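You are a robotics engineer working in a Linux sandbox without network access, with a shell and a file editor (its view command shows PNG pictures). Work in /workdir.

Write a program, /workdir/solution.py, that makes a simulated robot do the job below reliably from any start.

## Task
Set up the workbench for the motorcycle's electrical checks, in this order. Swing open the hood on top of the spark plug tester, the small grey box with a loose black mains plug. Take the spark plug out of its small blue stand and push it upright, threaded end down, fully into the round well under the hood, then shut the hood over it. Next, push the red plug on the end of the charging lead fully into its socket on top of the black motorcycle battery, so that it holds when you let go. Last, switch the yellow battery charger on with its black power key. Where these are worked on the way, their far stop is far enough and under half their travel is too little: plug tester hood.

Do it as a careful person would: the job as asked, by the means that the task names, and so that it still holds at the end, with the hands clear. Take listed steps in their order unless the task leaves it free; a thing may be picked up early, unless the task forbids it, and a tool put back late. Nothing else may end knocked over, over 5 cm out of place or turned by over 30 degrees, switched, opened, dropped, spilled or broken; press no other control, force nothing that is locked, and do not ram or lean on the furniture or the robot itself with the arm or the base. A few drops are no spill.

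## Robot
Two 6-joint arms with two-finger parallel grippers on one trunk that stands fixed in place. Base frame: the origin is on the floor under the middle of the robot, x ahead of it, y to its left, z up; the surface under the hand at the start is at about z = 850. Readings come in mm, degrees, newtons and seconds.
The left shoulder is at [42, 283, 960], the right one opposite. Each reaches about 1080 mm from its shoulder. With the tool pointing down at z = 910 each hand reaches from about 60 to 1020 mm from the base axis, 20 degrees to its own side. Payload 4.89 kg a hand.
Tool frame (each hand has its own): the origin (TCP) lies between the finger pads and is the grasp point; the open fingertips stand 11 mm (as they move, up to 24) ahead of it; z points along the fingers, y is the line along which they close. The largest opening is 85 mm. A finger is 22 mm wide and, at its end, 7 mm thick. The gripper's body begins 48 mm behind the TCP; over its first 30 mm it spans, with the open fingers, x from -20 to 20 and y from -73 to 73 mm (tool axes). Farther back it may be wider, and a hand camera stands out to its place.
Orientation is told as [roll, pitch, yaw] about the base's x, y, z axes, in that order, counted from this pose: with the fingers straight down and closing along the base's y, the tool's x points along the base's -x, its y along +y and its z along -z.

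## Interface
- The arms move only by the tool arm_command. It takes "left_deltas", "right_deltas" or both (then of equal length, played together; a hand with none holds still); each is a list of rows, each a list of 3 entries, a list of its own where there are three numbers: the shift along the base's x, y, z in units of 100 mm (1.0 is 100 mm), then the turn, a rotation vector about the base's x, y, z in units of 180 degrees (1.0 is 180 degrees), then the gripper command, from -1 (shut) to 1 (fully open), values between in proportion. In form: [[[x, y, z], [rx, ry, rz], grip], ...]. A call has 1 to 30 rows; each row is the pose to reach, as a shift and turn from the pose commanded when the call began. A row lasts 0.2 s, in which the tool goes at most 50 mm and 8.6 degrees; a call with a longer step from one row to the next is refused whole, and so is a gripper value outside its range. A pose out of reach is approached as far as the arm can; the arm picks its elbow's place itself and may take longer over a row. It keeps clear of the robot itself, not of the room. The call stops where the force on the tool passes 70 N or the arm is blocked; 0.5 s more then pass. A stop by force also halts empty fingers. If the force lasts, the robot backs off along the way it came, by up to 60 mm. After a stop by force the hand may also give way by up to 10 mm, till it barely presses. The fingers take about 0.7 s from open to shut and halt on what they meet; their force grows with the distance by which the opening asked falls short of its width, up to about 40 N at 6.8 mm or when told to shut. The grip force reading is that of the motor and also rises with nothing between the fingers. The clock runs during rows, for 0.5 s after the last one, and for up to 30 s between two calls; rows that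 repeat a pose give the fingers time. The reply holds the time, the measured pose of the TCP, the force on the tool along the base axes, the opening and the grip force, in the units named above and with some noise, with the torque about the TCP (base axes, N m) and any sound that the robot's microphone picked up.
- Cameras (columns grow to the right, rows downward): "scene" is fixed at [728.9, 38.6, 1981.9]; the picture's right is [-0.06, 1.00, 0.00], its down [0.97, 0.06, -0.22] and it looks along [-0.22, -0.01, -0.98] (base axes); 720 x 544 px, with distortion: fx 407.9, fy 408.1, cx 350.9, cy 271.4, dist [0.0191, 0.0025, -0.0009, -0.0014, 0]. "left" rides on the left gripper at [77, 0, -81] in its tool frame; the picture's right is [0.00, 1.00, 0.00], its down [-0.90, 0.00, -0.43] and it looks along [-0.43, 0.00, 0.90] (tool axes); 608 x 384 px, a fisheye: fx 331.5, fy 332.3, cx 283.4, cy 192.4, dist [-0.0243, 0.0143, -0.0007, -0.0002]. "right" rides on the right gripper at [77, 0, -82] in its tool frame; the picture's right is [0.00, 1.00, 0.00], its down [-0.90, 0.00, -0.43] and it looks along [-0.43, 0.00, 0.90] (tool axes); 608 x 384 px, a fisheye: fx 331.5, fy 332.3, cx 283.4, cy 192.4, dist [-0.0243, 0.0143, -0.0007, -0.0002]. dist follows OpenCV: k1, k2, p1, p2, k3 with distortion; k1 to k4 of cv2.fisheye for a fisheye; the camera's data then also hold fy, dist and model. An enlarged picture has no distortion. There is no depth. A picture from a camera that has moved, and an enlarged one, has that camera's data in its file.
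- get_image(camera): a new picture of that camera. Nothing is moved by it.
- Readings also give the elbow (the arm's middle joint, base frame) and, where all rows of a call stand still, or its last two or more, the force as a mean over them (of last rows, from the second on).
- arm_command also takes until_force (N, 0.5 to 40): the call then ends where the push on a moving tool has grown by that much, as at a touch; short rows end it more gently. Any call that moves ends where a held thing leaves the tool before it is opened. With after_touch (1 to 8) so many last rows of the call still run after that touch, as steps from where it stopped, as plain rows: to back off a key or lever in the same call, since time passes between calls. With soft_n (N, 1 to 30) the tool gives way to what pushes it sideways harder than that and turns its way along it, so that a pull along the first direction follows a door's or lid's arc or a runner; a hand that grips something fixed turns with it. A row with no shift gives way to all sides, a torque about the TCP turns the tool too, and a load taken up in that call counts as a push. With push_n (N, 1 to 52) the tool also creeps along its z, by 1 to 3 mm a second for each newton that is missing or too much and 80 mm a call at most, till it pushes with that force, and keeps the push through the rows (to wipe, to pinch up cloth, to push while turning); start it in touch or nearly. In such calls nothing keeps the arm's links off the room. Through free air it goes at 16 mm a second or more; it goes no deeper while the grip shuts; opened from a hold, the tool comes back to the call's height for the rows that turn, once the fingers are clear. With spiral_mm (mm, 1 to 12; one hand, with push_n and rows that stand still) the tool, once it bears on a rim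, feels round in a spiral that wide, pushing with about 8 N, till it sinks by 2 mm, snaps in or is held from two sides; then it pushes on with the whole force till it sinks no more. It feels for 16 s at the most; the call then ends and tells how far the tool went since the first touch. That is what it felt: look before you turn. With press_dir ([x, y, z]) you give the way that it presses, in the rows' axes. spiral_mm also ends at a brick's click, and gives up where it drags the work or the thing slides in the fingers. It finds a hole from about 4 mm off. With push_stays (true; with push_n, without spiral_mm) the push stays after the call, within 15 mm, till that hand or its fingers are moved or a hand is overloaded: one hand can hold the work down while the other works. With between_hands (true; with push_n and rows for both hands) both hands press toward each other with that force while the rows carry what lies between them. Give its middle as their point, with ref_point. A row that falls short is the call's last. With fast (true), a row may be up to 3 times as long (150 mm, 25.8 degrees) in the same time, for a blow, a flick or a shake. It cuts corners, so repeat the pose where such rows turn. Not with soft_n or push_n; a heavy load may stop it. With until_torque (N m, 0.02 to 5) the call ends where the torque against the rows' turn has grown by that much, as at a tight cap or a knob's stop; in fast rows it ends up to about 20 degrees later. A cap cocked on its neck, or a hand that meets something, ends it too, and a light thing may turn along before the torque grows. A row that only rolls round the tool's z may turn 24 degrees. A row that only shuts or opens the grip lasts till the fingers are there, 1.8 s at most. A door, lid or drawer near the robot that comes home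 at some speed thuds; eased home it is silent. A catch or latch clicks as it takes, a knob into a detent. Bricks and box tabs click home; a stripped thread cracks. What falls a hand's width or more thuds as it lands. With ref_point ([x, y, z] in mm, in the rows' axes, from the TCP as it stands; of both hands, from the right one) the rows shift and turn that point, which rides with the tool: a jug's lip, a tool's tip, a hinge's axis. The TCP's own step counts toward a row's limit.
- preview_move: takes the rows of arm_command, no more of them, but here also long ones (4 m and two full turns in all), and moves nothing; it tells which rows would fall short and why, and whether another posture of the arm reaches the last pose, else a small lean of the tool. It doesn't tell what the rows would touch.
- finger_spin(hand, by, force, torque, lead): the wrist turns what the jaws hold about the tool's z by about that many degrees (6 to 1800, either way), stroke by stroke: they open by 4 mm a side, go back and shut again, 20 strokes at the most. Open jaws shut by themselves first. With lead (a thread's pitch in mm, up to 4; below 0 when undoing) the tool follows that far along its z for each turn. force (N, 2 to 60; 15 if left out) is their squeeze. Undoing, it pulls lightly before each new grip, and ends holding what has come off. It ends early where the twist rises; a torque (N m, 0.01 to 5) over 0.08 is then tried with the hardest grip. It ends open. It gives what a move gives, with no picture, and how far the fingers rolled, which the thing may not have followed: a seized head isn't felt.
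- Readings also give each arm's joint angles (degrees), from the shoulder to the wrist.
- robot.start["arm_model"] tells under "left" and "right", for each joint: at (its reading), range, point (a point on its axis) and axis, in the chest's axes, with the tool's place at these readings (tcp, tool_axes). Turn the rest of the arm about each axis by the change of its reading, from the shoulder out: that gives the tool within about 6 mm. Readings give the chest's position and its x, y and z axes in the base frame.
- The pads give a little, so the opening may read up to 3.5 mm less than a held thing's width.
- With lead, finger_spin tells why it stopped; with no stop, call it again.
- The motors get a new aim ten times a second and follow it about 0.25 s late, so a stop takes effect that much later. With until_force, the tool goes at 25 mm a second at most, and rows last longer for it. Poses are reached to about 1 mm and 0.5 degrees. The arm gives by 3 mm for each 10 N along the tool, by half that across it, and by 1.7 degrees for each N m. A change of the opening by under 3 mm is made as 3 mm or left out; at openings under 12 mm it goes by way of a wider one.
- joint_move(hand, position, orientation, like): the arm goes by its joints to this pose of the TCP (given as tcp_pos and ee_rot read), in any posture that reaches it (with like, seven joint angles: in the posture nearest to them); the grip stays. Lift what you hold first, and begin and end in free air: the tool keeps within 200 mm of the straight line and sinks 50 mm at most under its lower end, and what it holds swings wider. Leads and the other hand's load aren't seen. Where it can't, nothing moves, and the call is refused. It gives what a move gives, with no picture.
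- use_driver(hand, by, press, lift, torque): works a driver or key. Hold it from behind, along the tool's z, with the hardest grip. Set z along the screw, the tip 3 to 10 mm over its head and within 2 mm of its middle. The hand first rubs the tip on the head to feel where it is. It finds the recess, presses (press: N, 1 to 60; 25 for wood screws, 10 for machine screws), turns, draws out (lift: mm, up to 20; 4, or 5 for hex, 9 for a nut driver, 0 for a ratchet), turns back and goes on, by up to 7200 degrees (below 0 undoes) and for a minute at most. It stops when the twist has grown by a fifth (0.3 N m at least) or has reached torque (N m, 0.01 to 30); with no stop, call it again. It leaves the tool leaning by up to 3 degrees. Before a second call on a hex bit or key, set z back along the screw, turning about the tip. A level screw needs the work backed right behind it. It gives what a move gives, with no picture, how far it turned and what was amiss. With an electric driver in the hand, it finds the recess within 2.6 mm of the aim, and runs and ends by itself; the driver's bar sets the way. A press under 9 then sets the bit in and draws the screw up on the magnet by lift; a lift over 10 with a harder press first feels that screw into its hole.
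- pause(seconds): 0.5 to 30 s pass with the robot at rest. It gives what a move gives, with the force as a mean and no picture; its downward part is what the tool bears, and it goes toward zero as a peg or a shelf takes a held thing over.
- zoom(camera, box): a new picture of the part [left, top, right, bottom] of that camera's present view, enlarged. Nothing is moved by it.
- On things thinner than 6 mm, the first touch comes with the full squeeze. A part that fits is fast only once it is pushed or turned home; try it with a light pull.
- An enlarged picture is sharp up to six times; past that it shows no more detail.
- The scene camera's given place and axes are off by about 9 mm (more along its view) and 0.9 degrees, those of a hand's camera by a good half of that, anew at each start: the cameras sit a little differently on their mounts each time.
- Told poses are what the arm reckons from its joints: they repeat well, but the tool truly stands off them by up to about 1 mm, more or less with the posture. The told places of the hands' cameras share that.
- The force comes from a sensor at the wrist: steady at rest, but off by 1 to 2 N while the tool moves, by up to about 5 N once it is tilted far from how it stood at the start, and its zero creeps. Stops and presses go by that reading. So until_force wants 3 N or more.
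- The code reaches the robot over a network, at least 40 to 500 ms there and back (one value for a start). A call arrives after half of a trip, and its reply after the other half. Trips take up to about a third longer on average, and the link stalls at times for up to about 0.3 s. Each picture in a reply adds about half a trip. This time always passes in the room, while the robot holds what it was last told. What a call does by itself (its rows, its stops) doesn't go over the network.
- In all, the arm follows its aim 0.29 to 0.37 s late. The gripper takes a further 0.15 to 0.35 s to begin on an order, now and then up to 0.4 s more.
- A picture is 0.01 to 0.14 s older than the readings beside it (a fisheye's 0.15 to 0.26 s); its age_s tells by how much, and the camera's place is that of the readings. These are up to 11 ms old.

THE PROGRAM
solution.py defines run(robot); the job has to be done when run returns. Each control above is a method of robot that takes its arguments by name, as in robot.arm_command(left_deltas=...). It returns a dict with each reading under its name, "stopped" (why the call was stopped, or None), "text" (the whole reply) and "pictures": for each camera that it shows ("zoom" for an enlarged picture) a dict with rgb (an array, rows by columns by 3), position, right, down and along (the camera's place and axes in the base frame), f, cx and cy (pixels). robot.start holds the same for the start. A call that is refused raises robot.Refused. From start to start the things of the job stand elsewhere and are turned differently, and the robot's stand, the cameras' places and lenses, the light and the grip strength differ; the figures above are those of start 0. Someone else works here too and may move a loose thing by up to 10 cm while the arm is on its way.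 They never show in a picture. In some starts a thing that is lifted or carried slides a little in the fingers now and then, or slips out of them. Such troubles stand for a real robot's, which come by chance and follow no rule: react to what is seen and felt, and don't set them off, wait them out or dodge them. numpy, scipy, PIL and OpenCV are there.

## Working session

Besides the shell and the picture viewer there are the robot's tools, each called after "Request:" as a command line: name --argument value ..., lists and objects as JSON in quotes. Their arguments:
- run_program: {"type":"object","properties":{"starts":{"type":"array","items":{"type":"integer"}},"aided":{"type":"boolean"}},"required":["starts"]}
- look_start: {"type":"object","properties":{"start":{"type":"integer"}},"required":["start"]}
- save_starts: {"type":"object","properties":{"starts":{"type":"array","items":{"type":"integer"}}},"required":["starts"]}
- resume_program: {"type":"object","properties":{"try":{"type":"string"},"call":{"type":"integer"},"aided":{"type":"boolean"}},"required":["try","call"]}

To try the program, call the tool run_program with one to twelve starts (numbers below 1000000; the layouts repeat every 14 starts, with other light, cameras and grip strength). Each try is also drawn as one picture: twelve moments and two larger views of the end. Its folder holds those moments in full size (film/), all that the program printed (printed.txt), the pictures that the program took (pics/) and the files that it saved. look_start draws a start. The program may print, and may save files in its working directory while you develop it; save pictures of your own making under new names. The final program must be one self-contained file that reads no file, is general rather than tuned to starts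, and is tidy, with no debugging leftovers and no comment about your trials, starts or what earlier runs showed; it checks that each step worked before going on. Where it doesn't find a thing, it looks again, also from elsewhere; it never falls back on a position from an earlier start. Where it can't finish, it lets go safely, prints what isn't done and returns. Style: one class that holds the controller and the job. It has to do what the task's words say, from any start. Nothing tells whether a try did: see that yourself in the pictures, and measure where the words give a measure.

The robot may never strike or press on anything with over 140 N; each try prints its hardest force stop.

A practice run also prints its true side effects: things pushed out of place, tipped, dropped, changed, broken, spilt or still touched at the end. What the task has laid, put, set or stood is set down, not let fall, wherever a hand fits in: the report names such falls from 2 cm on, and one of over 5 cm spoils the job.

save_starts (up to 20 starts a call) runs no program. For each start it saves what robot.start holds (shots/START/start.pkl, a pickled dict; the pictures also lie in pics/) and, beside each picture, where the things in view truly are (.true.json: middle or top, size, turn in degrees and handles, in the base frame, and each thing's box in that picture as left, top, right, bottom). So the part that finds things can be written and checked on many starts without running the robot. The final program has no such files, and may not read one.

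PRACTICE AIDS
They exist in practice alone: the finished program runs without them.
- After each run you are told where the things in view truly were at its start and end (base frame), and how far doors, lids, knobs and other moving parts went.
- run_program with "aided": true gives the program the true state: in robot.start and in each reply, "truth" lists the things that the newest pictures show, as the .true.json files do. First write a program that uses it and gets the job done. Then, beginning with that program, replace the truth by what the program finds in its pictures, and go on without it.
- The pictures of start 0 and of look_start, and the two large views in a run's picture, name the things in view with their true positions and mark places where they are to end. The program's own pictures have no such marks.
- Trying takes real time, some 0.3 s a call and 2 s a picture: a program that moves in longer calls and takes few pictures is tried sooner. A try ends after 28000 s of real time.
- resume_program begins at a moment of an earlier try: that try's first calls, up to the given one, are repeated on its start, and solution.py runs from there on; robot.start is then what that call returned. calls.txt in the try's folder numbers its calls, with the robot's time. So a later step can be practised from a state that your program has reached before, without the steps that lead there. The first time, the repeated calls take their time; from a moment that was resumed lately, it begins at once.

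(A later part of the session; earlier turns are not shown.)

```bash
cd /workdir && cat main.py
```

```text
"""Sets up the workbench: spark plug into its tester, charging plug into the battery, charger on.

Things are found by laying models of their outlines over the pictures. A model is a list of convex parts, each a
pair of corner points and colour, in the order in which they cover each other; a part without a colour only hides
what lies behind it. Lengths are in mm, angles in degrees, and a pose is a 4 x 4 matrix. A hand's own axes are
those of the base when its fingers point down and close along y.
"""
import itertools
from types import SimpleNamespace

import cv2
import numpy as np
from numpy.linalg import inv, norm
from scipy.optimize import least_squares
from scipy.spatial import ConvexHull
from scipy.spatial.transform import Rotation


def pose(at=(0, 0, 0), yaw=0, pitch=0, roll=0):
    matrix = np.eye(4)
    matrix[:3, :3] = Rotation.from_euler('ZYX', [yaw, pitch, roll], degrees=True).as_matrix()
    matrix[:3, 3] = at
    return matrix


def angles(frame):
    """Yaw, pitch and roll of a pose."""
    return Rotation.from_matrix(frame[:3, :3]).as_euler('ZYX', degrees=True)


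def up(height):
    return pose([0, 0, height])


def gap(a, b):
    return norm(a[:3, 3] - b[:3, 3])


def apply(frame, points):
    return np.asarray(points) @ frame[:3, :3].T + frame[:3, 3]


def placed(frame, parts):
    return [(apply(frame, points), colour) for points, colour in parts]


def blank(parts):
    return [(points, None) for points, _ in parts]


def corners(parts):
    return np.vstack([points for points, _ in parts])


def distance(points, parts):
    """How far each point lies outside the parts, near enough; negative inside."""
    least = np.full(len(points), np.inf)
    for part, _ in parts:
        faces = ConvexHull(np.vstack([part, part + 0.01])).equations
        least = np.minimum(least, (points @ faces[:, :3].T + faces[:, 3]).max(1))
    return least


def box(xs, ys, zs):
    return np.array(list(itertools.product(xs, ys, zs)), float)


def rounded(xs, ys, zs, radius):
    rays = np.delete(box(*[(-1, 0, 1)] * 3), 13, axis=0)
    core = box(*(np.add(ends, [radius, -radius]) for ends in (xs, ys, zs)))
    return (core[:, None] + radius * rays / norm(rays, axis=1, keepdims=True)).reshape(-1, 3)


def drum(width, zs, x=0, y=0):
    turns = np.radians(np.arange(0, 360, 12))
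    return np.array([[x + width / 2 * np.cos(t), y + width / 2 * np.sin(t), z] for z in zs for t in turns])


SIDES = {'left': 1, 'right': -1}
BENCH = 850
SAFE = BENCH + 270
WIDE = 85
TRIES = 5
LOOKOUTS = [(420, 150), (420, -150), (720, -150), (720, 150)]
CALIBRATION = [(560, 150, 1120, -30, 25), (560, 260, 1120, -140, -15), (450, 330, 1120, -70, -10),
               (450, 200, 1270, 0, 10), (480, 100, 1120, 70, -10), (340, 200, 1120, 0, -20)]

# How far a model may be shifted along x, y, z and turned about them while it is fitted.
SLIDING = (100, 100, 0, 0, 0, 100)
FLOATING = (100, 100, 20, 1, 1, 100)
SWINGING = (0, 0, 0, 0, 100, 0)
SINKING = (1, 1, 10, 2, 2, 20)
RESTING = (20, 20, 0.3, 1, 1, 20)

WOOD, GREY, SLATE, DARK, BLACK = (130, 115, 92), (62, 68, 70), (48, 47, 46), (22, 21, 20), (3, 5, 3)
STEEL, WHITE, GOLD, GREEN = (72, 70, 58), (140, 136, 126), (60, 44, 12), (103, 120, 104)
BLUE, RED, YELLOW, SMOKE = (33, 44, 57), (90, 25, 22), (120, 88, 20), (62, 65, 66)

# The tester's origin is on the bench under its well, the hood's on its hinge.
TESTER = [(rounded((-111.5, 39.4), (-69.7, 69.7), (2.5, 60), 5), GREY), (box((-105.7, -80.4), (-14.8, 54.5), [60]), BLACK),
          (drum(22, (60, 61), -90, -49), DARK), (drum(34, (55, 76)), GREY), (drum(34, (76, 77)), STEEL),
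          (drum(16.8, [76.7]), DARK)]
HINGE = pose([38, 0, 62])
HOOD = [(box((-101.5, -2.5), (-31.6, 31.6), (0, 101.6)), SMOKE), (box((-4.5, -2.5), (-31.6, 31.6), (0, 101.6)), DARK),
        (box((-120, -101.5), (-15, 15), (98.6, 101.6)), DARK), (box((-101.5, -2.5), (-31.6, 31.6), (98.6, 101.6)), DARK)]
HOOD_OPEN = 80
CUPS = [pose([0, 22.4 * side, 5]) for side in (-1, 1)]
DISPLAY = box(np.linspace(11, 36, 40), np.linspace(-38, 38, 120), [73.5])
POWER_KEY = (-24.5, -42, 76)
MODELS = {
    'tester': TESTER + blank(placed(HINGE, HOOD)),
    'hood': HOOD,
    'stand': [(box((-21.5, 21.5), (-44.5, 44.5), (0, 4)), BLUE)]
             + [(apply(cup, drum(30, (-3, 17))), BLUE) for cup in CUPS],
    'spark plug': [(drum(14, (0, 19)), DARK), (drum(19.3, (19, 35)), STEEL), (drum(11.4, (35, 69)), WHITE),
                   (drum(5.6, (69, 81.6)), STEEL)],
    'battery': [(box((-73, 73), (-43, 43), (0, 115)), SLATE),
                (rounded((-75.5, 75.5), (-43.8, 43.8), (114, 125), 1.7), SLATE), (drum(32.4, (125, 136.8)), DARK),
                (drum(18.4, [127.5]), GOLD), (drum(13.4, [127.5]), DARK), (drum(6.1, [127.5]), GOLD)]
               + [(drum(16, (125, 142), x, y), None) for x in (-60, 60) for y in (-28, 28)],
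    'charging plug': [(apply(pose([0, 0, 20], pitch=90), drum(6.2, (12, 28))), DARK),
                      (np.vstack([drum(23.6, (0, 28.5)), drum(21.6, [29.5])]), RED)],
    'charger': [(rounded((-59.7, 59.7), (-79.5, 79.5), (7, 73), 8), YELLOW),
                (box((-52.9, 52.9), (-72.4, 72.4), [73.5]), DARK), (box((7.1, 39.8), (-42.8, 42.8), [73.5]), GREEN)],
}

# Rim and seat are heights of the plug's foot in its holder; grip is the height over the foot at which it is held.
SPARK_PLUG = SimpleNamespace(name='spark plug', holder='tester', rim=77, seat=60, width=11.4, grip=62, lean=15,
                             push=15, pull=0)
CHARGING_PLUG = SimpleNamespace(name='charging plug', holder='battery', rim=137, seat=127.7, width=23.6, grip=36,
                                lean=0, push=30, pull=4)


class Workbench:
    def __init__(self, robot):
        self.robot = robot
        self.reading = robot.start
        self.lens = robot.start['pictures']
        self.mount = {hand: inv(self.at(hand)) @ self.told_pose(self.lens[hand]) for hand in SIDES}
        self.opening = dict.fromkeys(SIDES, WIDE)
        self.models = dict(MODELS)
        self.where = {}
        self.load = None

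    # The job

    def run(self):
        steps = [('find the things on the bench', self.survey),
                 ("open the tester's hood", lambda: self.swing_hood(HOOD_OPEN)),
                 ('push the spark plug into the well', lambda: self.plug_in(SPARK_PLUG)),
                 ("shut the tester's hood", lambda: self.swing_hood(0)),
                 ('push the charging plug into the battery', lambda: self.plug_in(CHARGING_PLUG)),
                 ('switch the charger on', self.switch_on)]
        while steps and self.attempt(*steps[0]):
            steps.pop(0)
        self.attempt('let go and take the hands away', self.withdraw)
        print('Not done: ' + '; '.join(what for what, _ in steps) if steps else 'The workbench is set up.')

    def attempt(self, what, step):
        """Runs a step until it passes its own checks. Each step starts from whatever state it finds."""
        for _ in range(TRIES):
            try:
                step()
                return True
            except (RuntimeError, self.robot.Refused) as trouble:
                print(f'Could not {what}: {trouble}')
        return False

    def survey(self):
        self.park(*SIDES)
        for name in ('tester', 'stand', 'battery', 'charger', 'charging plug'):
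            found = self.spot('scene', name, (650, 0), 500)
            if found is not None:
                self.where[name] = found
        for hand in SIDES:
            self.calibrate(hand)

    def swing_hood(self, goal):
        hand = self.locate('tester')
        slack = 6 if goal else 1
        angle = self.hood_angle(hand)
        if abs(angle - goal) > 6:
            self.lead_hood(hand, angle, goal)
            angle = self.hood_angle(hand)
        if slack < angle < 10 and not goal:
            self.press(hand, 'tester', (-54, 0, 163.6 + 1.6 * angle), 10 + 1.6 * angle)
            angle = self.hood_angle(hand)
        if abs(angle - goal) > slack:
            raise RuntimeError(f'the hood stands at {angle:.0f} degrees')

    def lead_hood(self, hand, angle, goal):
        """Takes the hood by the sides of its tab and leads it round the hinge, feeling for the stop at the end."""
        def at_tab(turn):
            return self.where['tester'] @ HINGE @ pose(pitch=turn) @ pose([-126.5, 0, 109.5], pitch=-45)

        self.travel(hand, at_tab(angle) @ up(45), 50)
        self.confirm(hand, 'tester')
        self.reach(hand, at_tab(angle) @ up(45), at_tab(angle))
        way = np.sign(goal - angle)
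        try:
            self.grip(hand, 24, 30)
            if not self.follow(hand, [at_tab(a) for a in np.linspace(angle, goal - 4 * way, 20)], until_force=15):
                self.follow(hand, [at_tab(goal + way * a) for a in np.arange(-3.5, 1.1, 0.5)], until_force=10)
        finally:
            self.let_go(hand, 50)

    def plug_in(self, plug):
        if not self.holding():
            self.pick(plug, self.find_plug(plug))
        else:
            self.locate(plug.holder)
        hand = self.load.hand
        self.carry()
        self.push_home()
        self.let_go(hand, plug.width + 22)
        self.watch(hand, self.where[plug.holder] @ up(plug.rim), BENCH + plug.rim + 130)
        seat = self.confirm(hand, plug.holder) @ up(plug.seat)
        found = self.in_holder(hand, plug)
        if found is None or gap(found, seat) > 5:
            raise RuntimeError(f'the {plug.name} is not seen to sit in the {plug.holder}')
        self.where[plug.name] = found

    def find_plug(self, plug):
        """The pose of a plug: in its holder, in the stand or on the bench."""
        hand = self.locate(plug.holder)
        found = self.in_holder(hand, plug)
        if found is None and plug is SPARK_PLUG:
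            hand = self.locate('stand')
            found = self.check(hand, plug.name, [self.where['stand'] @ cup for cup in CUPS], RESTING)
        if found is None:
            self.locate(plug.name)
            found = self.where[plug.name]
        return found

    def in_holder(self, hand, plug):
        seat = self.where[plug.holder] @ up(plug.seat)
        return self.check(hand, plug.name, [seat @ pose(yaw=yaw) for yaw in range(0, 360, 30)], SINKING)

    def pick(self, plug, found):
        hand = self.hand_for((found[1, 3] + self.where[plug.holder][1, 3]) / 2)
        self.where[plug.name] = found
        opening = plug.width / 2 + 32
        if plug is SPARK_PLUG:
            self.where[plug.name] = found = pose(found[:3, 3])
            spins = range(-90, 91, 15)
        else:
            spins = [spin + half for spin in range(-45, 46, 15) for half in (0, 180)]
        grasps = [(pose([0, 0, plug.grip], spin, -plug.lean), abs((spin + 90) % 180 - 90) / 10) for spin in spins]
        grasp = inv(found) @ self.choose(hand, [(found @ g, cost) for g, cost in grasps], opening, plug.name)
        self.travel(hand, up(50) @ found @ grasp, opening)
        found = self.confirm(hand, plug.name, RESTING)
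        self.reach(hand, up(50) @ found @ grasp, found @ grasp)
        try:
            self.grip(hand, 0, plug.width)
        except RuntimeError:
            self.let_go(hand, opening)
            raise
        self.load = SimpleNamespace(hand=hand, plug=plug, hold=inv(self.at(hand)) @ found, origin=self.at(hand))

    def carry(self):
        """Brings the held plug upright over its holder."""
        hand, plug = self.load.hand, self.load.plug

        def over(height):
            holder = self.where[plug.holder]
            yaw = angles(holder if plug is SPARK_PLUG else self.at(hand))[0]
            spin = angles(self.load.hold)[0]
            return pose(apply(holder, [0, 0, plug.rim + height]), yaw + spin) @ inv(self.load.hold)

        self.move(hand, up(25) @ self.at(hand), 8)
        self.travel(hand, over(25) @ pose([-35, 40 * SIDES[hand], 0]), height=BENCH)
        self.measure_hold()
        self.confirm(hand, plug.holder)
        self.reach(hand, over(20))
        self.confirm(hand, plug.holder)
        self.reach(hand, over(15))

    def push_home(self):
        hand, plug = self.load.hand, self.load.plug
        rest = self.force(hand)

        def proud():
            return (self.at(hand) @ self.load.hold)[2, 3] - BENCH - plug.seat

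        self.move(hand, up(-proud() - 6) @ self.at(hand), 2, until_force=4)
        for feel in ({}, {'spiral_mm': 4}):
            self.command(hand, [self.at(hand)] * 12, push_n=plug.push, press_dir=[0, 0, -1], **feel)
            bottom, snapped = self.at(hand), 'heard: snap' in self.reading['text']
            for _ in range(10):
                excess = self.force(hand) - rest + plug.pull
                if excess < 1 or gap(self.at(hand), bottom) > 2:
                    break
                self.command(hand, [up(0.3 * excess) @ self.at(hand)] * 5)
            if (snapped or proud() < 3.5) and gap(self.at(hand), bottom) < 2:
                self.confirm(hand, plug.holder)
                return
        raise RuntimeError(f'the {plug.name} stands {proud():.0f} mm proud or does not hold')

    def switch_on(self):
        hand = self.locate('charger')
        if not self.display_lit(hand):
            self.press(hand, 'charger', POWER_KEY, 8)
            if not self.display_lit(hand):
                raise RuntimeError('its display stays blank')

    def press(self, hand, name, point, depth):
        """Presses a point on top of a thing lightly with the shut fingertips."""
        def tip_at(yaw, pitch):
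            return pose(apply(self.where[name], point), yaw, pitch) @ pose([-11 * np.sign(pitch), 0, 24])

        options = [(tip_at(yaw, pitch), abs(yaw) / 20) for yaw in range(-60, 61, 20) for pitch in (-28, -20)]
        touch = inv(self.where[name]) @ self.choose(hand, options, 0, name)
        self.travel(hand, up(40) @ self.where[name] @ touch, 0)
        touch = self.confirm(hand, name) @ touch
        self.reach(hand, up(40) @ touch, up(10) @ touch)
        self.move(hand, up(-depth) @ touch, 1, until_force=7)
        self.move(hand, up(30) @ touch)

    def withdraw(self):
        if self.holding():
            hand, origin = self.load.hand, self.load.origin
            self.travel(hand, up(40) @ origin, height=BENCH)
            self.move(hand, up(-3) @ origin, 4, until_force=4)
            self.let_go(hand, 45)
        self.park(*SIDES)

    # Moving

    def at(self, hand):
        roll, pitch, yaw = self.reading[f'{hand}_ee_rot']
        return pose(self.reading[f'{hand}_tcp_pos'], yaw, pitch, roll)

    def force(self, hand):
        return self.reading[f'{hand}_contact_force'][2]

    def width(self, hand):
        return self.reading[f'{hand}_grip_width']

    def holding(self):
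        if self.load and self.width(self.load.hand) < self.load.plug.width - 4:
            self.load = None
        return self.load is not None

    def hand_for(self, y):
        """The hand that is to work at this side; the other one is taken out of its way."""
        hand = self.load.hand if self.load else 'left' if y > 10 else 'right'
< truncated lines 348-516 >
....where[name] = found
        return found

    def measure_hold(self):
        """Sees how far the load sticks out of the fingers, as it may have slid. Its upper end is in their shade."""
        hand, name = self.load.hand, self.load.plug.name
        guesses = [self.at(hand) @ self.load.hold @ up(-slide) for slide in range(-5, 21, 5)]
        found = self.check(hand, name, guesses, SINKING, MODELS[name][:2] + blank(MODELS[name][2:]))
        if found is not None:
            self.load.hold = inv(self.at(hand)) @ found

    def hood_angle(self, hand):
        self.watch(hand, self.where['tester'] @ up(100))
        hinge = self.confirm(hand, 'tester') @ HINGE
        found = self.check(hand, 'hood', [hinge @ pose(pitch=a) for a in range(0, HOOD_OPEN + 1, 5)], SWINGING)
        if found is None:
            raise RuntimeError("the hood can't be made out")
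        self.models['tester'] = TESTER + blank(placed(inv(self.where['tester']) @ found, HOOD))
        return np.degrees(np.arctan2(*(inv(hinge) @ found)[[0, 2], 2]))

    def display_lit(self, hand):
        """Whether the charger's display shows dark figures."""
        self.watch(hand, self.where['charger'] @ up(70))
        points = apply(self.confirm(hand, 'charger'), DISPLAY)
        view = self.view(hand, points)
        shade = self.sample(view.tones, self.project(view, points)[None])[0, :, 0]
        return np.mean(shade < np.percentile(shade, 70) - 0.4) > 0.02

    def calibrate(self, hand):
        """Finds how the camera sits on the hand, from the bench as seen from several poses and from the fingers."""
        self.hand_for(100 * SIDES[hand])
        lens, told = self.lens[hand], self.mount[hand]
        views, hands = [], []
        for x, y, z, yaw, pitch in CALIBRATION:
            self.move(hand, pose([x, y * SIDES[hand], z], yaw * SIDES[hand], pitch))
            views.append(self.zoom(hand, [lens['cx'] - 170, 0, lens['cx'] + 170, 340]))
            hands.append(self.at(hand))
        matches = self.match(views)

        def misses(shift, turn, level):
            for view, at in zip(views, hands):
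                view.pose = at @ pose(shift, *turn) @ told
            return np.concatenate([self.transfer(*match, level).ravel() / np.sqrt(1 + len(match[2]) / 10)
                                   for match in matches])

        x = least_squares(lambda x: misses(x[:3], x[3:6], x[6]), [0, 0, 0, 0, 0, 0, BENCH], loss='soft_l1').x
        shift, rest = x[:3], x[3:]
        tip = [(side * (6.55 + 4 * np.cos(t)), -6.9 - 4 * np.sin(t)) for side in (-1, 1) for t in np.arange(4) / 1.91]
        profile = tip + [(-10.55, 26), (10.55, 26)]
        fingers = [(box((-10, 10), (47.5 * side, 72.5 * side), (-3, 60)), None) for side in (-1, 1)]
        fingers += [(np.array([[x, y * side, z] for x, z in profile for y in ys]), colour)
                    for ys, colour in (((44.5, 49.5), (60, 60, 60)), ((42.5, 44.5), DARK)) for side in (-1, 1)]
        fingers += [(box((-12, 12), (41.5 * side, 72.5 * side), (25, 60)), None) for side in (-1, 1)]
        still = SimpleNamespace(**vars(views[0]))
        still.tones, still.front, still.behind = np.mean([view.tones for view in views], 0), [], []
        for _ in range(2):
            still.pose = pose((0, 0, 0), *rest[:3]) @ told
            found, quality = self.fit(still, fingers, pose(-shift), (100, 100, 100, 0, 0, 0), 3)
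            shift = -found[:3, 3]
            rest = least_squares(lambda x: misses(shift, x[:3], x[3]), rest, loss='soft_l1').x
        if quality < 0.5 or abs(rest[3] - BENCH) > 5:
            raise RuntimeError(f"the {hand} hand's camera could not be calibrated")
        self.mount[hand] = pose(shift, *rest[:3]) @ told

    def match(self, views):
        """For pairs of views, the pixels in both that show the same marks on the bench."""
        sift = cv2.SIFT_create(2500, contrastThreshold=0.015)
        marks = [sift.detectAndCompute(view.grey, None) for view in views]
        matches = []
        for (first, (keys1, codes1)), (second, (keys2, codes2)) in itertools.combinations(zip(views, marks), 2):
            pairs = [(keys1[best.queryIdx].pt, keys2[best.trainIdx].pt) for best, other
                     in cv2.BFMatcher().knnMatch(codes1, codes2, k=2) if best.distance < 0.8 * other.distance]
            a, b = np.reshape(pairs, (-1, 2, 2)).swapaxes(0, 1) - 0.25
            near = norm(self.transfer(first, second, a, b, BENCH), axis=1) < 40
            if near.sum() >= 12:
                flat = cv2.findHomography(a[near], b[near], cv2.RANSAC, 1.2)[1][:, 0] > 0
                if flat.sum() >= 10:
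                    matches.append((first, second, a[near][flat], b[near][flat]))
        if len(matches) < 4:
            raise RuntimeError('too few marks are seen on the bench')
        return matches

    def transfer(self, first, second, a, b, level):
        """How far pixels a of one view, taken to lie on a level, fall from pixels b in another."""
        eye = first.pose[:3, 3]
        rays = np.c_[(a - first.centre) / first.f, np.ones(len(a))] @ first.pose[:3, :3].T
        return self.project(second, eye + rays * (level - eye[2]) / rays[:, 2:]) - b

    # Pictures

    @staticmethod
    def told_pose(picture):
        axes = np.transpose([picture['right'], picture['down'], picture['along']])
        matrix = pose(picture['position'])
        matrix[:3, :3] = Rotation.from_matrix(axes).as_matrix()
        return matrix

    def eye(self, camera):
        return self.at(camera) @ self.mount[camera] if camera in SIDES else self.told_pose(self.lens[camera])

    def view(self, camera, points, subject=None):
        """An enlarged picture of the points, with what is known to lie in front of its subject and behind it."""
        lens = self.lens[camera]
        seen = apply(inv(self.eye(camera)), points)
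        off = norm(seen[:, :2], axis=1, keepdims=True)
        spread = np.arctan2(off, seen[:, 2:]) / off if lens.get('model') == 'fisheye' else 1 / seen[:, 2:]
        px = [lens['cx'], lens['cy']] + lens['f'] * seen[:, :2] * spread
        margin = 6 + 12 * lens['f'] / norm(seen, axis=1).mean()
        size = np.array(lens['rgb'].shape[1::-1])
        low = np.clip(px.min(0) - margin, 0, size - 30)
        view = self.zoom(camera, [*low, *np.clip(px.max(0) + margin, low + 30, size)])
        if camera in SIDES:
            view.front = placed(self.at(camera), self.fingers(self.width(camera)))
        if self.load and self.load.hand == camera and self.load.plug.name != subject:
            view.front += blank(placed(self.at(camera) @ self.load.hold, MODELS[self.load.plug.name]))
        if camera in SIDES and subject in ('hood', 'spark plug', 'charging plug'):
            near = [name for name in ('stand', 'tester', 'battery')
                    if name in self.where and norm((self.where[name][:3, 3] - points.mean(0))[:2]) < 120]
            view.behind = [(part, colour) for part, colour in self.known(near) if colour]
        return view

    def zoom(self, camera, region):
        self.reading = self.robot.pause(seconds=0.5)
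        picture = self.robot.zoom(camera=camera, box=[int(edge) for edge in region])['pictures']['zoom']
        rgb = np.asarray(picture['rgb'])
        return SimpleNamespace(grey=cv2.cvtColor(rgb, cv2.COLOR_RGB2GRAY), pose=self.eye(camera), f=picture['f'],
                               tones=cv2.GaussianBlur(self.tones(rgb), (0, 0), 1), front=[], behind=[],
                               centre=np.array([picture['cx'], picture['cy']]), size=np.array(rgb.shape[1::-1]))

    @staticmethod
    def tones(rgb):
        """Colours as log brightness and two log ratios, so that steps between them don't depend on the light."""
        mix = np.array([[1 / 3, 2, 0], [1 / 3, -2, -2], [1 / 3, 0, 2]], np.float32)
        return np.log(np.asarray(rgb, np.float32) + 12) @ mix

    @staticmethod
    def project(view, points):
        seen = apply(inv(view.pose), points)
        return view.centre + view.f * seen[..., :2] / np.maximum(seen[..., 2:], 1)

    @staticmethod
    def sample(image, px):
        return cv2.remap(image, px.astype(np.float32), None, cv2.INTER_LINEAR, borderMode=cv2.BORDER_REPLICATE)

    def outline(self, view, parts, spacing=5):
        """Points on the visible edges of the parts, with each edge's normal in the picture and step in colour."""
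        layers = view.behind + parts + view.front
        labels = np.full(view.size[::-1], -1, np.int16)
        rings = []
        for label, (points, _) in enumerate(layers):
            px = self.project(view, points)
            ring = cv2.convexHull(px.astype(np.float32), returnPoints=False)[:, 0]
            cv2.fillConvexPoly(labels, np.round(px[ring] * 16).astype(np.int32), label, shift=4)
            rings.append((points[ring], px[ring]))
        colours = self.tones([colour or (np.nan,) * 3 for _, colour in layers] + [WOOD])
        edges = []
        for label in range(len(view.behind), len(view.behind) + len(parts)):
            points, px = (np.vstack([ring, ring[:1]]) for ring in rings[label])
            sides = np.diff(px, axis=0)
            run = np.r_[0, np.cumsum(norm(sides, axis=1))]
            along = np.arange(0, run[-1] - 0.01, np.clip(run[-1] / 30, 2, spacing))
            points = np.transpose([np.interp(along, run, column) for column in points.T])
            sides = sides[np.searchsorted(run, along, 'right') - 1]
            normals = sides[:, ::-1] * [1, -1] / norm(sides, axis=1, keepdims=True)
            px = self.project(view, points)
            inner, outer = (labels.T[tuple(np.clip(np.round(px + normals * shift).astype(int), 0, view.size - 1).T)]
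                            for shift in (-1.3, 1.8))
            steps = colours[label] - colours[outer]
            seen = (inner == label) & (norm(steps, axis=1) > 0.15) & ((px > 3) & (px < view.size - 4)).all(1)
            edges.append(np.c_[points, normals, steps][seen])
        edges = np.vstack(edges)
        return np.split(edges[distance(edges[:, :3], view.behind) > -1], [3, 5], axis=1)

    def fit(self, view, parts, guess, give, reach):
        """Draws a model onto the edges within reach of it. Gives its pose and the share of its edges that are seen."""
        free = np.flatnonzero(give)
        state = np.zeros(6)
        pivot = pose(guess[:3, 3], np.degrees(np.arctan2(-guess[0, 1], guess[1, 1])))

        def moved(step):
            return pivot @ pose(step[:3], *step[:2:-1]) @ inv(pivot) @ guess

        for reach in np.geomspace(reach, 0.8, 5):
            points, normals, steps = self.outline(view, placed(moved(state), parts))
            if len(points) < 15:
                return guess, 0
            px = self.project(view, points)
            scale = view.f / norm(points - view.pose[:3, 3], axis=1).mean()
            span = np.ceil(max(reach * scale, 2.5))
            shift, trust = self.nearest_edges(view, px, normals, steps, span)
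            points = apply(inv(moved(state)), points)
            slope = np.transpose([((self.project(view, apply(moved(state + probe), points)) - px) * normals).sum(1)
                                  for probe in 0.1 * np.eye(6)[free]]) / 0.1
            spring = 4 * (scale / np.array(give)[free]) ** 2
            change = np.zeros(len(free))
            for width in (1, 0.5, 0.3, 0.2, 0.2):
                weight = trust / (1 + ((shift - slope @ change) / (width * span)) ** 2)
                change = np.linalg.solve(slope.T * weight @ slope + np.diag(spring + 0.02 * scale ** 2),
                                         slope.T @ (weight * shift) - spring * state[free])
            state[free] += change
        return moved(state), np.mean(trust * (np.abs(shift - slope @ change) < max(1.5, 0.6 * scale)))

    def nearest_edges(self, view, px, normals, steps, span):
        """How far along each normal the picture shows the expected step in colour, and how clearly, from 0 to 1."""
        shifts = np.arange(-span - 1, span + 1.1, 0.5)
        lines = px[:, None] + normals[:, None] * shifts[:, None]
        profile = np.mean([self.sample(view.tones, lines + aside * normals[:, None, ::-1] * [1, -1])
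                           for aside in (-2, 0, 2)], 0)
        shifts, size = shifts[2:-2], norm(steps, axis=1)
        drops = np.einsum('nsc,nc->ns', profile[:, :-4] - profile[:, 4:], steps / size[:, None])
        best = np.argmax(drops * np.exp(-0.7 * (shifts / span) ** 2), axis=1)
        peak = drops[np.arange(len(px)), best]
        weight = (np.maximum(drops - 0.6 * peak[:, None], 0) + 1e-9) * (np.abs(shifts - shifts[best, None]) < 2.1)
        return weight @ shifts / weight.sum(1), np.clip(peak / (0.05 + 0.1 * size), 0, 1) ** 2

    def search(self, view, parts, middle, reach):
        """The poses on the bench at which a model's outline from above agrees best with a view."""
        radius = norm(corners(parts)[:, :2], axis=1).max()
        cell = np.clip(radius / 16, 3, 5)
        above = SimpleNamespace(pose=pose([0, 0, 3000], 90, 180), f=6000, centre=300, size=np.array([600, 600]),
                                front=[], behind=[])
        points, normals, steps = self.outline(above, parts, 2 * cell)
        keep = slice(None, None, len(points) // 90 + 1)
        points, normals, steps = points[keep], normals[keep] @ above.pose[:3, :2].T, steps[keep]
        steps = steps / norm(steps, axis=1, keepdims=True)
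        pad, count = int(radius / cell) + 2, int(2 * reach / cell)
        grid = (np.arange(-pad, count + pad) - count / 2) * cell
        levels = BENCH + np.round(points[:, 2] / 5) * 5
        slopes = {}
        for z in set(levels):
            px = self.project(view, box(middle[0] + grid, middle[1] + grid, [z]).reshape(len(grid), -1, 3))
            blurred = cv2.GaussianBlur(view.tones, (0, 0), 0.9 * cell * view.f / (view.pose[2, 3] - z))
            slope = np.concatenate(np.gradient(self.sample(blurred, px), axis=(0, 1)), -1)
            seen = ((px > 0) & (px < view.size)).all(-1, keepdims=True)
            slopes[z] = seen * slope / np.hypot(norm(slope, axis=-1, keepdims=True), 0.04)
        yaws = np.arange(-180, 180, np.degrees(2.5 * cell / radius))
        scores = np.zeros((len(yaws), count, count), np.float32)
        for score, yaw in zip(scores, yaws):
            cells = np.round(apply(pose(yaw=yaw), points) / cell).astype(int) + pad
            for (i, j, _), z, normal, step in zip(cells, levels, apply(pose(yaw=yaw), normals), steps):
                score -= slopes[z][i:i + count, j:j + count] @ np.outer(normal[:2], step).astype(np.float32).ravel()
        best = scores.max(0)
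        peaks = np.argwhere(best == cv2.dilate(best, np.ones((5, 5))))
        return [pose([middle[0] + grid[i + pad], middle[1] + grid[j + pad], BENCH], yaws[scores[:, i, j].argmax()])
                for i, j in peaks[np.argsort(-best[tuple(peaks.T)])[:5]]]


def run(robot):
    Workbench(robot).run()
```

```bash
cd /workdir && cat dev.py && cat exdrop.py && cat mk.sh && cat ed.py && cat show.py && ls runs | tail -30
```

```text
# ---------------------------------------------------------------- development harness
import pickle, time, builtins, traceback
np.set_printoptions(precision=1, suppress=True, linewidth=200)
TRUE = {'tester': 'plug tester well', 'stand': 'spark plug stand', 'battery': 'motorcycle battery', 'charger': 'battery charger',
        'spark plug': 'spark plug', 'charging plug': 'charging plug'}
MID = {'spark plug': 41, 'charging plug': 15}
def log(*a):
    with open('log.txt', 'a') as f: builtins.print(*a, file=f)
def print(*a):
    builtins.print(*a); log('!!', *a)
class Spy:
    def __init__(s, robot):
        s.r = robot; s.start = robot.start; s.Refused = robot.Refused; s.T = {}; s.n = 0; s.note(robot.start); s.rgb = None
    def note(s, r):
        for t in r.get('truth', []): s.T[t['name']] = t
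    def __getattr__(s, name):
        def call(**k):
            r = getattr(s.r, name)(**k); s.n += 1; s.note(r)
            if name == 'zoom': s.rgb = r['pictures']['zoom']['rgb']
            if name == 'arm_command':
                h = 'left' if 'left_deltas' in k else 'right'
                heard = [l for l in r['text'].split('\n') if l.startswith('heard')]
                if r['stopped'] or heard or 'push_n' in k or 'out of reach' in r['text']:
                    log(f'   #{s.n}', h[0], np.array(r[h + '_tcp_pos']), np.array(r[h + '_ee_rot']), 'F', np.array(r[h + '_contact_force']), 'w', r[h + '_grip_width'],
                        'PUSH' * ('push_n' in k), (r['stopped'] or '').replace('the force on the tool changed by as much as was asked', 'touch')[:70], *heard,
                        *[l[:200] for l in r['text'].split('\n') if 'out of reach' in l])
            return r
        return call
class Dev(Workbench):
    def __init__(s, robot):
        s.k = 0; s.fits = []; super().__init__(Spy(robot))
    def zoom(s, camera, region):
        v = super().zoom(camera, region); s.k += 1; v.k = s.k; v.camera = camera; s.lastview = v; v.call = s.robot.n
        v.png = cv2.imencode('.png', s.robot.rgb[:, :, ::-1])[1]; v.fits = []; v.T = dict(s.robot.T); s.flush(); s.pending = v
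        return v
    def flush(s):
        v = getattr(s, 'pending', None)
        if v: pickle.dump({k: x for k, x in vars(v).items() if k not in ('tones', 'grey')}, open(f'v{v.k:03d}.pkl', 'wb'))
        s.pending = None
    def fit(s, view, parts, guess, give, reach):
        r = super().fit(view, parts, guess, give, reach); view.fits.append((parts, guess, give, reach, *r)); return r
    def err(s, name, found):
        t = s.robot.T.get(TRUE.get(name))
        if not t or found is None: return ''
        c = np.array(t.get('centre', t.get('top')), float)
        e = apply(found, [0, 0, MID.get(name, 0)]) - c
        return f"err {e if name in MID else e[:2]}" + (f" tilt {t.get('tilt')}" if name in MID else '')
    def check(s, camera, name, guess, *a, **k):
        r = super().check(camera, name, guess, *a, **k); v = s.lastview; v.what = name; f = max(v.fits, key=lambda f: f[5])
        log(f'  v{v.k} #{v.call} check {camera[0]} {name} q{f[5]:.2f}', 'NO' * (r is None), f[4][:3, 3], angles(f[4]), s.err(name, f[4])); return r
    def spot(s, camera, name, *a, **k):
        k0 = s.k; t = time.time(); r = super().spot(camera, name, *a, **k); log(f' v{k0 + 1} spot {camera[0]} {name} {time.time() - t:.1f}s', r is not None); return r
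    def measure_hold(s):
        h = s.load.hold; super().measure_hold(); v = s.lastview; v.what = 'hold ' + v.what; l = s.load
        log(f'     hold', [int(f[5] * 100) for f in v.fits], (inv(h) @ l.hold)[:3, 3], 'before', s.err(l.plug.name, s.at(l.hand) @ h))
    def hood_angle(s, hand):
        try: r = None; r = super().hood_angle(hand); return r
        finally:
            v = s.lastview; v.what = 'hood'; log(f'     hood', r and round(r, 1), s.robot.T.get('plug tester hood', {}).get('now'))
    def calibrate(s, hand):
        m = s.mount[hand]
        try: super().calibrate(hand)
        finally:
            d = s.mount[hand] @ inv(m); log('calib', hand, d[:3, 3], angles(d), [round(float(f[5]), 2) for f in s.firstfits()])
    def firstfits(s): return getattr(s, 'stillfits', [])
    def match(s, views):
        s.stillfits = views[0].fits; r = super().match(views); log('  matches', len(r), sum(len(m[2]) for m in r)); return r
    def display_lit(s, hand):
        r = super().display_lit(hand); s.lastview.what = 'lcd'; log(f'  v{s.k} lit', r); return r
    def choose(s, hand, options, opening, target):
        r = super().choose(hand, options, opening, target); log('  choose', hand, r[:3, 3], angles(r), 'clear', round(s.clearance(hand, [r], opening, target), 1)); return r
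    def attempt(s, what, step):
        log(f'== #{s.robot.n} {what}'); return super().attempt(what, step)
def run(robot):
    d = Dev(robot)
    try: d.run()
    except Exception: log(traceback.format_exc()); raise
    finally: d.flush()


class Drop(Dev):
    def clearance(s, *a, **k): return 99
    def true(s, name, near=None):
        if near is not None:
            s.watch('left', pose(near)); s.robot.T.pop(name, None)
            for r in (70, 150):
                s.view('left', box((-r, r), (-r, r), [0]) + near)
                if name in s.robot.T: break
        t = s.robot.T[name]; return t, np.array(t.get('centre', t.get('top')), float)
    def drop(s, name, c, gate_at, grip, lean, rim, rng):
        h = 'left'; t, c = s.true(name, c)
        for k in range(6):
            if t['tilt'] > 8: break
            foot = c[2] - MID[name]; yaw = 0 if lean else np.clip((t['yaw'] + 180) % 180 - 90, -50, 50)
            g = pose([c[0], c[1], foot + grip], yaw, -lean)
            s.travel(h, up(40) @ g, 40); s.move(h, g, 8); s.opening[h] = 0; s.command(h, [s.at(h)] * 2)
            top = up(BENCH + rim + 25 + grip - g[2, 3]) @ g; gate = top.copy(); gate[:2, 3] = gate_at
            way = s.line(g, top, 20) + s.line(top, gate, 25); i = rng.integers(2, len(way) - 1)
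            rows = s.rows(h, way[:i + 4])
            for r in rows['left_deltas'][max(i - 2, 0):]: r[2] = -0.1
            s.reading = s.robot.arm_command(**rows); s.opening[h] = 40
            t, c = s.true(name, [*way[i][:2, 3], BENCH + 20])
            log('DROP', name, f'v{s.k} from', way[i][:3, 3] - [0, 0, grip + BENCH], '->', c - [0, 0, BENCH], 'yaw', t['yaw'], 'tilt', t['tilt'], t.get('foot_top_z'))
    def run(s):
        rng = np.random.default_rng(int(abs(s.lens['scene']['position'][0]) * 10))
        s.park(*SIDES); w = s.true('plug tester well')[1]; b = s.true('motorcycle battery')[1]; p = s.true('spark plug')[1]
        for a in (('charging plug', [750, w[1] + 85, 865], b[:2] + [-10, 0], 36, 0, 137), ('spark plug', p, w[:2] + [-60, 50], 62, 15, 77)):
            try: s.drop(*a, rng)
            except Exception as e: log('EXC', repr(e))
Dev = Drop
#!/bin/bash
cat main.py dev.py "$@" > solution.py && python -c "import solution"
import re,sys
class Ed:
    def __init__(s,f='main.py'): s.f=f; s.t=open(f).read()
    def sub(s,a,b):
        assert s.t.count(a)==1,(s.t.count(a),a); s.t=s.t.replace(a,b)
    def method(s,name,text):
        m=re.search(r'(    @staticmethod\n)?    def %s\(.*?\n(?=\n    def |\n    @|\n    # |\n\ndef )'%name,s.t,re.S); assert m,name
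        s.t=s.t[:m.start()]+text.lstrip('\n')+s.t[m.end()+(0 if text else 1):]
    def save(s): open(s.f,'w').write(s.t)
import sys,pickle,cv2,numpy as np
from types import SimpleNamespace
import main
from main import *
W=Workbench.__new__(Workbench)
def ld(run,k):
    v=SimpleNamespace(**pickle.load(open(f'runs/{run}/v{int(k):03d}.pkl','rb'))); v.rgb=cv2.imdecode(v.png,1)[:,:,::-1].copy()
    v.tones=cv2.GaussianBlur(W.tones(v.rgb),(0,0),1); v.name=f'{run} v{k}'; return v
def draw(v,fits=None,size=500):
    im=np.clip(255*(v.rgb/255)**.65,0,255).astype(np.uint8)[:,:,::-1].copy()
    fits=sorted(v.fits if fits is None else fits,key=lambda f:-f[5])
    for f,c in list(zip(fits,[(0,255,0),(0,0,255)]))[::-1]:
        for p in W.project(v,W.outline(v,placed(f[4],f[0]))[0]): cv2.circle(im,(int(p[0]*16),int(p[1]*16)),16,c,-1,cv2.LINE_AA,4)
    s=size/max(im.shape); im=cv2.resize(im,None,fx=s,fy=s,interpolation=cv2.INTER_AREA)
    im=cv2.copyMakeBorder(im,0,size-im.shape[0],0,size-im.shape[1],cv2.BORDER_CONSTANT)
    cv2.putText(im,v.name+' '+' '.join(f'{f[5]:.2f}' for f in fits[:4]),(4,14),0,.45,(255,255,0),1); return im
def sheet(ims,cols=4):
    cols=min(cols,len(ims))
    while len(ims)%cols: ims.append(np.zeros_like(ims[0]))
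    cv2.imwrite('tmp/a.png',np.vstack([np.hstack(ims[i:i+cols]) for i in range(0,len(ims),cols)]))
if __name__=='__main__':
    ims=[]
    for a in sys.argv[1:]:
        if '_' in a: run=a
        else: ims.append(draw(ld(run,a),size=450))
    sheet(ims)
002_start0
003_start0
004_start0
005_start0
006_start0
007_start0
008_start2
008_start8
009_start2
010_start1
010_start2
010_start3
011_start10
011_start11
011_start12
011_start13
011_start4
011_start5
011_start6
011_start7
011_start9
012_start3
013_start0
014_start0
014_start5
016_start1
```

```bash
cd /workdir && sed -n 343,522p main.py
```

```text
    def hand_for(self, y):
        """The hand that is to work at this side; the other one is taken out of its way."""
        hand = self.load.hand if self.load else 'left' if y > 10 else 'right'
        self.park(*(other for other in SIDES if other != hand))
        return hand

    def rows(self, hand, poses):
        now = self.at(hand)
        turns = Rotation.from_matrix([p[:3, :3] @ now[:3, :3].T for p in poses]).as_rotvec() / np.pi
        grip = 2 * self.opening[hand] / WIDE - 1
        return {f'{hand}_deltas': [[((p - now)[:3, 3] / 100).tolist(), turn.tolist(), grip]
                                   for p, turn in zip(poses, turns)]}

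    def command(self, hand, poses, **options):
        self.reading = self.robot.arm_command(**self.rows(hand, poses), **options)
        if self.load and not self.holding():
            raise RuntimeError('it slipped out of the fingers')

    def follow(self, hand, poses, **options):
        """Runs the hand through poses. Tells whether it ended at a touch that was asked for."""
        for first in range(0, len(poses), 24):
            part = poses[first:first + 24]
            self.command(hand, part + part[-1:], **options)
            if self.reading['stopped'] and 'until_force' in options:
                return True
            if self.reading['stopped'] or 'out of reach' in self.reading['text']:
                raise RuntimeError(self.reading['stopped'] or 'the place is out of reach')
        return False

    @staticmethod
    def line(start, goal, step=35, turn=7):
        """Poses on the way from start to goal. The yaw never passes through 180, so the wrist doesn't wind up."""
        a, b = (np.r_[p[:3, 3], angles(p)] for p in (start, goal))
        count = int(max(gap(start, goal) / step, np.abs(b - a)[3:].sum() / turn)) + 1
        return [pose(p[:3], *p[3:]) for p in np.linspace(a, b, count + 1)[1:]]

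    def move(self, hand, goal, step=35, **options):
        return self.follow(hand, self.line(self.at(hand), goal, step), **options)

    def reach(self, hand, *goals):
        """Goes slowly through goals that lie close to things, and backs off if it meets anything."""
        start = self.at(hand)
        if any(self.move(hand, goal, 5, until_force=6) for goal in goals):
            self.move(hand, start)
            raise RuntimeError('something is in the way')

    def travel(self, hand, goal, opening=None, height=SAFE):
        """Goes up to height, or higher if known things are in the way, then across and down to the goal."""
        start = self.at(hand)
        if norm((goal - start)[:2, 3]) < 30 and np.allclose(goal[:3, :3], start[:3, :3], atol=0.2):
            height = BENCH
        for level in range(int(max(height, goal[2, 3])), SAFE + 200, 20):
            rise, cross = (up(max(level - p[2, 3], 0)) @ p for p in (start, goal))
            if self.clearance(hand, self.line(rise, cross), self.width(hand)) > 12:
                break
        self.move(hand, rise)
        self.opening[hand] = self.opening[hand] if opening is None else opening
        self.move(hand, cross)
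        self.move(hand, goal, 20)

    def park(self, *hands):
        for hand in hands:
            goal = pose([560, 420 * SIDES[hand], 1260])
            if gap(self.at(hand), goal) > 20:
                self.travel(hand, goal)

    def grip(self, hand, opening, expected):
        self.opening[hand] = opening
        self.command(hand, [self.at(hand)] * 2)
        if abs(self.width(hand) - expected) > 3:
            raise RuntimeError(f'the fingers stand at {self.width(hand):.0f} mm instead of {expected:.0f}')

    def let_go(self, hand, opening):
        self.load = None
        self.opening[hand] = opening
        self.command(hand, [self.at(hand)] * 2)
        self.move(hand, self.at(hand) @ up(50), 15)

    def choose(self, hand, options, opening, target):
        """Of pairs of pose and cost, the pose within reach that costs least and is clear of all but the target."""
        def merit(option):
            goal, cost = option
            return min(self.clearance(hand, [goal], opening, target), 18) - cost - abs(angles(goal)[0]) / 50

        for goal, _ in sorted(options, key=merit, reverse=True):
            way = self.line(self.at(hand), up(80) @ goal, 200, 30) + [goal]
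            if 'fall short' not in self.robot.preview_move(**self.rows(hand, way))['text']:
                return goal
        raise RuntimeError(f'the {target} is out of reach')

    @staticmethod
    def fingers(opening):
        tip = 11 + 13 * np.sqrt(1 - min(opening / WIDE, 1) ** 2)
        return [(box(xs, side * (opening / 2 + np.array(ys)), zs), None) for side in (-1, 1)
                for xs, ys, zs in (((-11.5, 11.5), (0, 13), (-tip, 25)), ((-17, 17), (4, 33), (22, 60)))]

    def clearance(self, hand, poses, opening, target=None):
        """The least distance from the hand and its load, at any of the poses, to the things that are known."""
        parts = [points for points, _ in self.fingers(opening)]
        parts += [box((-17, 17), (-68, 68), (60, 85)), box((-34, 55), (-34, 34), (85, 150)),
                  box((-98, -34), (-15, 15), (83, 118))]
        if self.load and self.load.hand == hand:
            parts.append(apply(self.load.hold, box((-10, 10), (-10, 10), (0, 30))))
            target = self.load.plug.name
        points = np.unique(np.vstack([((p[:, None] + p) / 2).reshape(-1, 3) for p in parts]), axis=0)
        points = np.vstack([apply(p, points) for p in poses])
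        return distance(points, self.known(self.where.keys() - {target})).min()

    def known(self, names):
        return [part for name in names for part in placed(self.where[name], self.models[name])]

    # Finding things

    def watch(self, hand, place, height=SAFE):
        """Holds the hand's camera over a place, which it then sees a little above the middle of its picture."""
        x, y, z = place[:3, 3]
        pitch = -np.clip((np.hypot(x, y) - 750) / 7, 0, 28)
        eye = apply(pose(pitch=pitch), self.mount[hand][:3, 3])
        back = eye[0] + (height + eye[2] - z) * np.tan(np.radians(18 - pitch))
        self.travel(hand, pose([x - back, y, height], pitch=pitch), None if self.load else WIDE)

    def locate(self, name):
        """Finds a thing and measures its pose from close by. Gives the hand whose camera then looks at it."""
        for found in self.sightings(name):
            for _ in range(3):
                if found is None:
                    break
                guess, hand = found, self.hand_for(found[1, 3])
                self.watch(hand, up(corners(self.models[name])[:, 2].max() / 2) @ guess)
                found = self.spot(hand, name, guess[:2, 3], 120)
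                if found is not None and gap(found, guess) < 40:
                    self.where[name] = found
                    return hand
        raise RuntimeError(f'the {name} is nowhere to be seen')

    def sightings(self, name):
        """Where a thing last was, then where the scene camera sees it, then what the hands see from lookouts."""
        yield self.where.get(name)
        self.park(*SIDES)
        yield self.spot('scene', name, (650, 0), 500)
        for x, y in LOOKOUTS:
            hand = self.hand_for(y)
            self.watch(hand, pose([x, y, BENCH]), SAFE + 130)
            yield self.spot(hand, name, (x, y), 250)

    def spot(self, camera, name, middle, reach):
        """The pose of a thing that stands within reach of middle, or None if the camera doesn't show it there."""
        parts = self.models[name]
        span = reach + np.abs(corners(parts)[:, :2]).max()
        view = self.view(camera, box((-span, span), (-span, span), [BENCH]) + [*middle, 0])
        fits = [self.fit(view, parts, guess, SLIDING, 10) for guess in self.search(view, parts, middle, reach)]
        for guess, quality in sorted(fits, key=lambda fit: -fit[1]):
            if quality < 0.3:
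                break
            found = self.check(camera, name, [guess], SLIDING if camera in SIDES else FLOATING)
            if found is not None:
                return found
        return None

    def check(self, camera, name, guesses, give, parts=None):
        """The pose at which an enlarged picture shows a thing, close to one of the guesses; None if at none."""
        parts = parts or self.models[name]
        view = self.view(camera, np.vstack([apply(guess, corners(parts)) for guess in guesses]), name)
        found, quality = max((self.fit(view, parts, guess, give, 5) for guess in guesses), key=lambda fit: fit[1])
        return found if quality > 0.45 else None

    def confirm(self, hand, name, give=SLIDING):
        """A last look before a thing is touched, as it may have been moved."""
        found = self.check(hand, name, [self.where[name]], give)
        if found is None or gap(found, self.where[name]) > 6:
            raise RuntimeError(f'the {name} is no longer where it was')
        self.where[name] = found
        return found

    def measure_hold(self):
        """Sees how far the load sticks out of the fingers, as it may have slid. Its upper end is in their shade."""
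        hand, name = self.load.hand, self.load.plug.name
        guesses = [self.at(hand) @ self.load.hold @ up(-slide) for slide in range(-5, 21, 5)]
        found = self.check(hand, name, guesses, SINKING, MODELS[name][:2] + blank(MODELS[name][2:]))
```

```bash
cd /workdir && ./mk.sh && nproc && free -g | head -2
```

```text
2
               total        used        free      shared  buff/cache   available
Mem:               3           0           3           0           0           3
```

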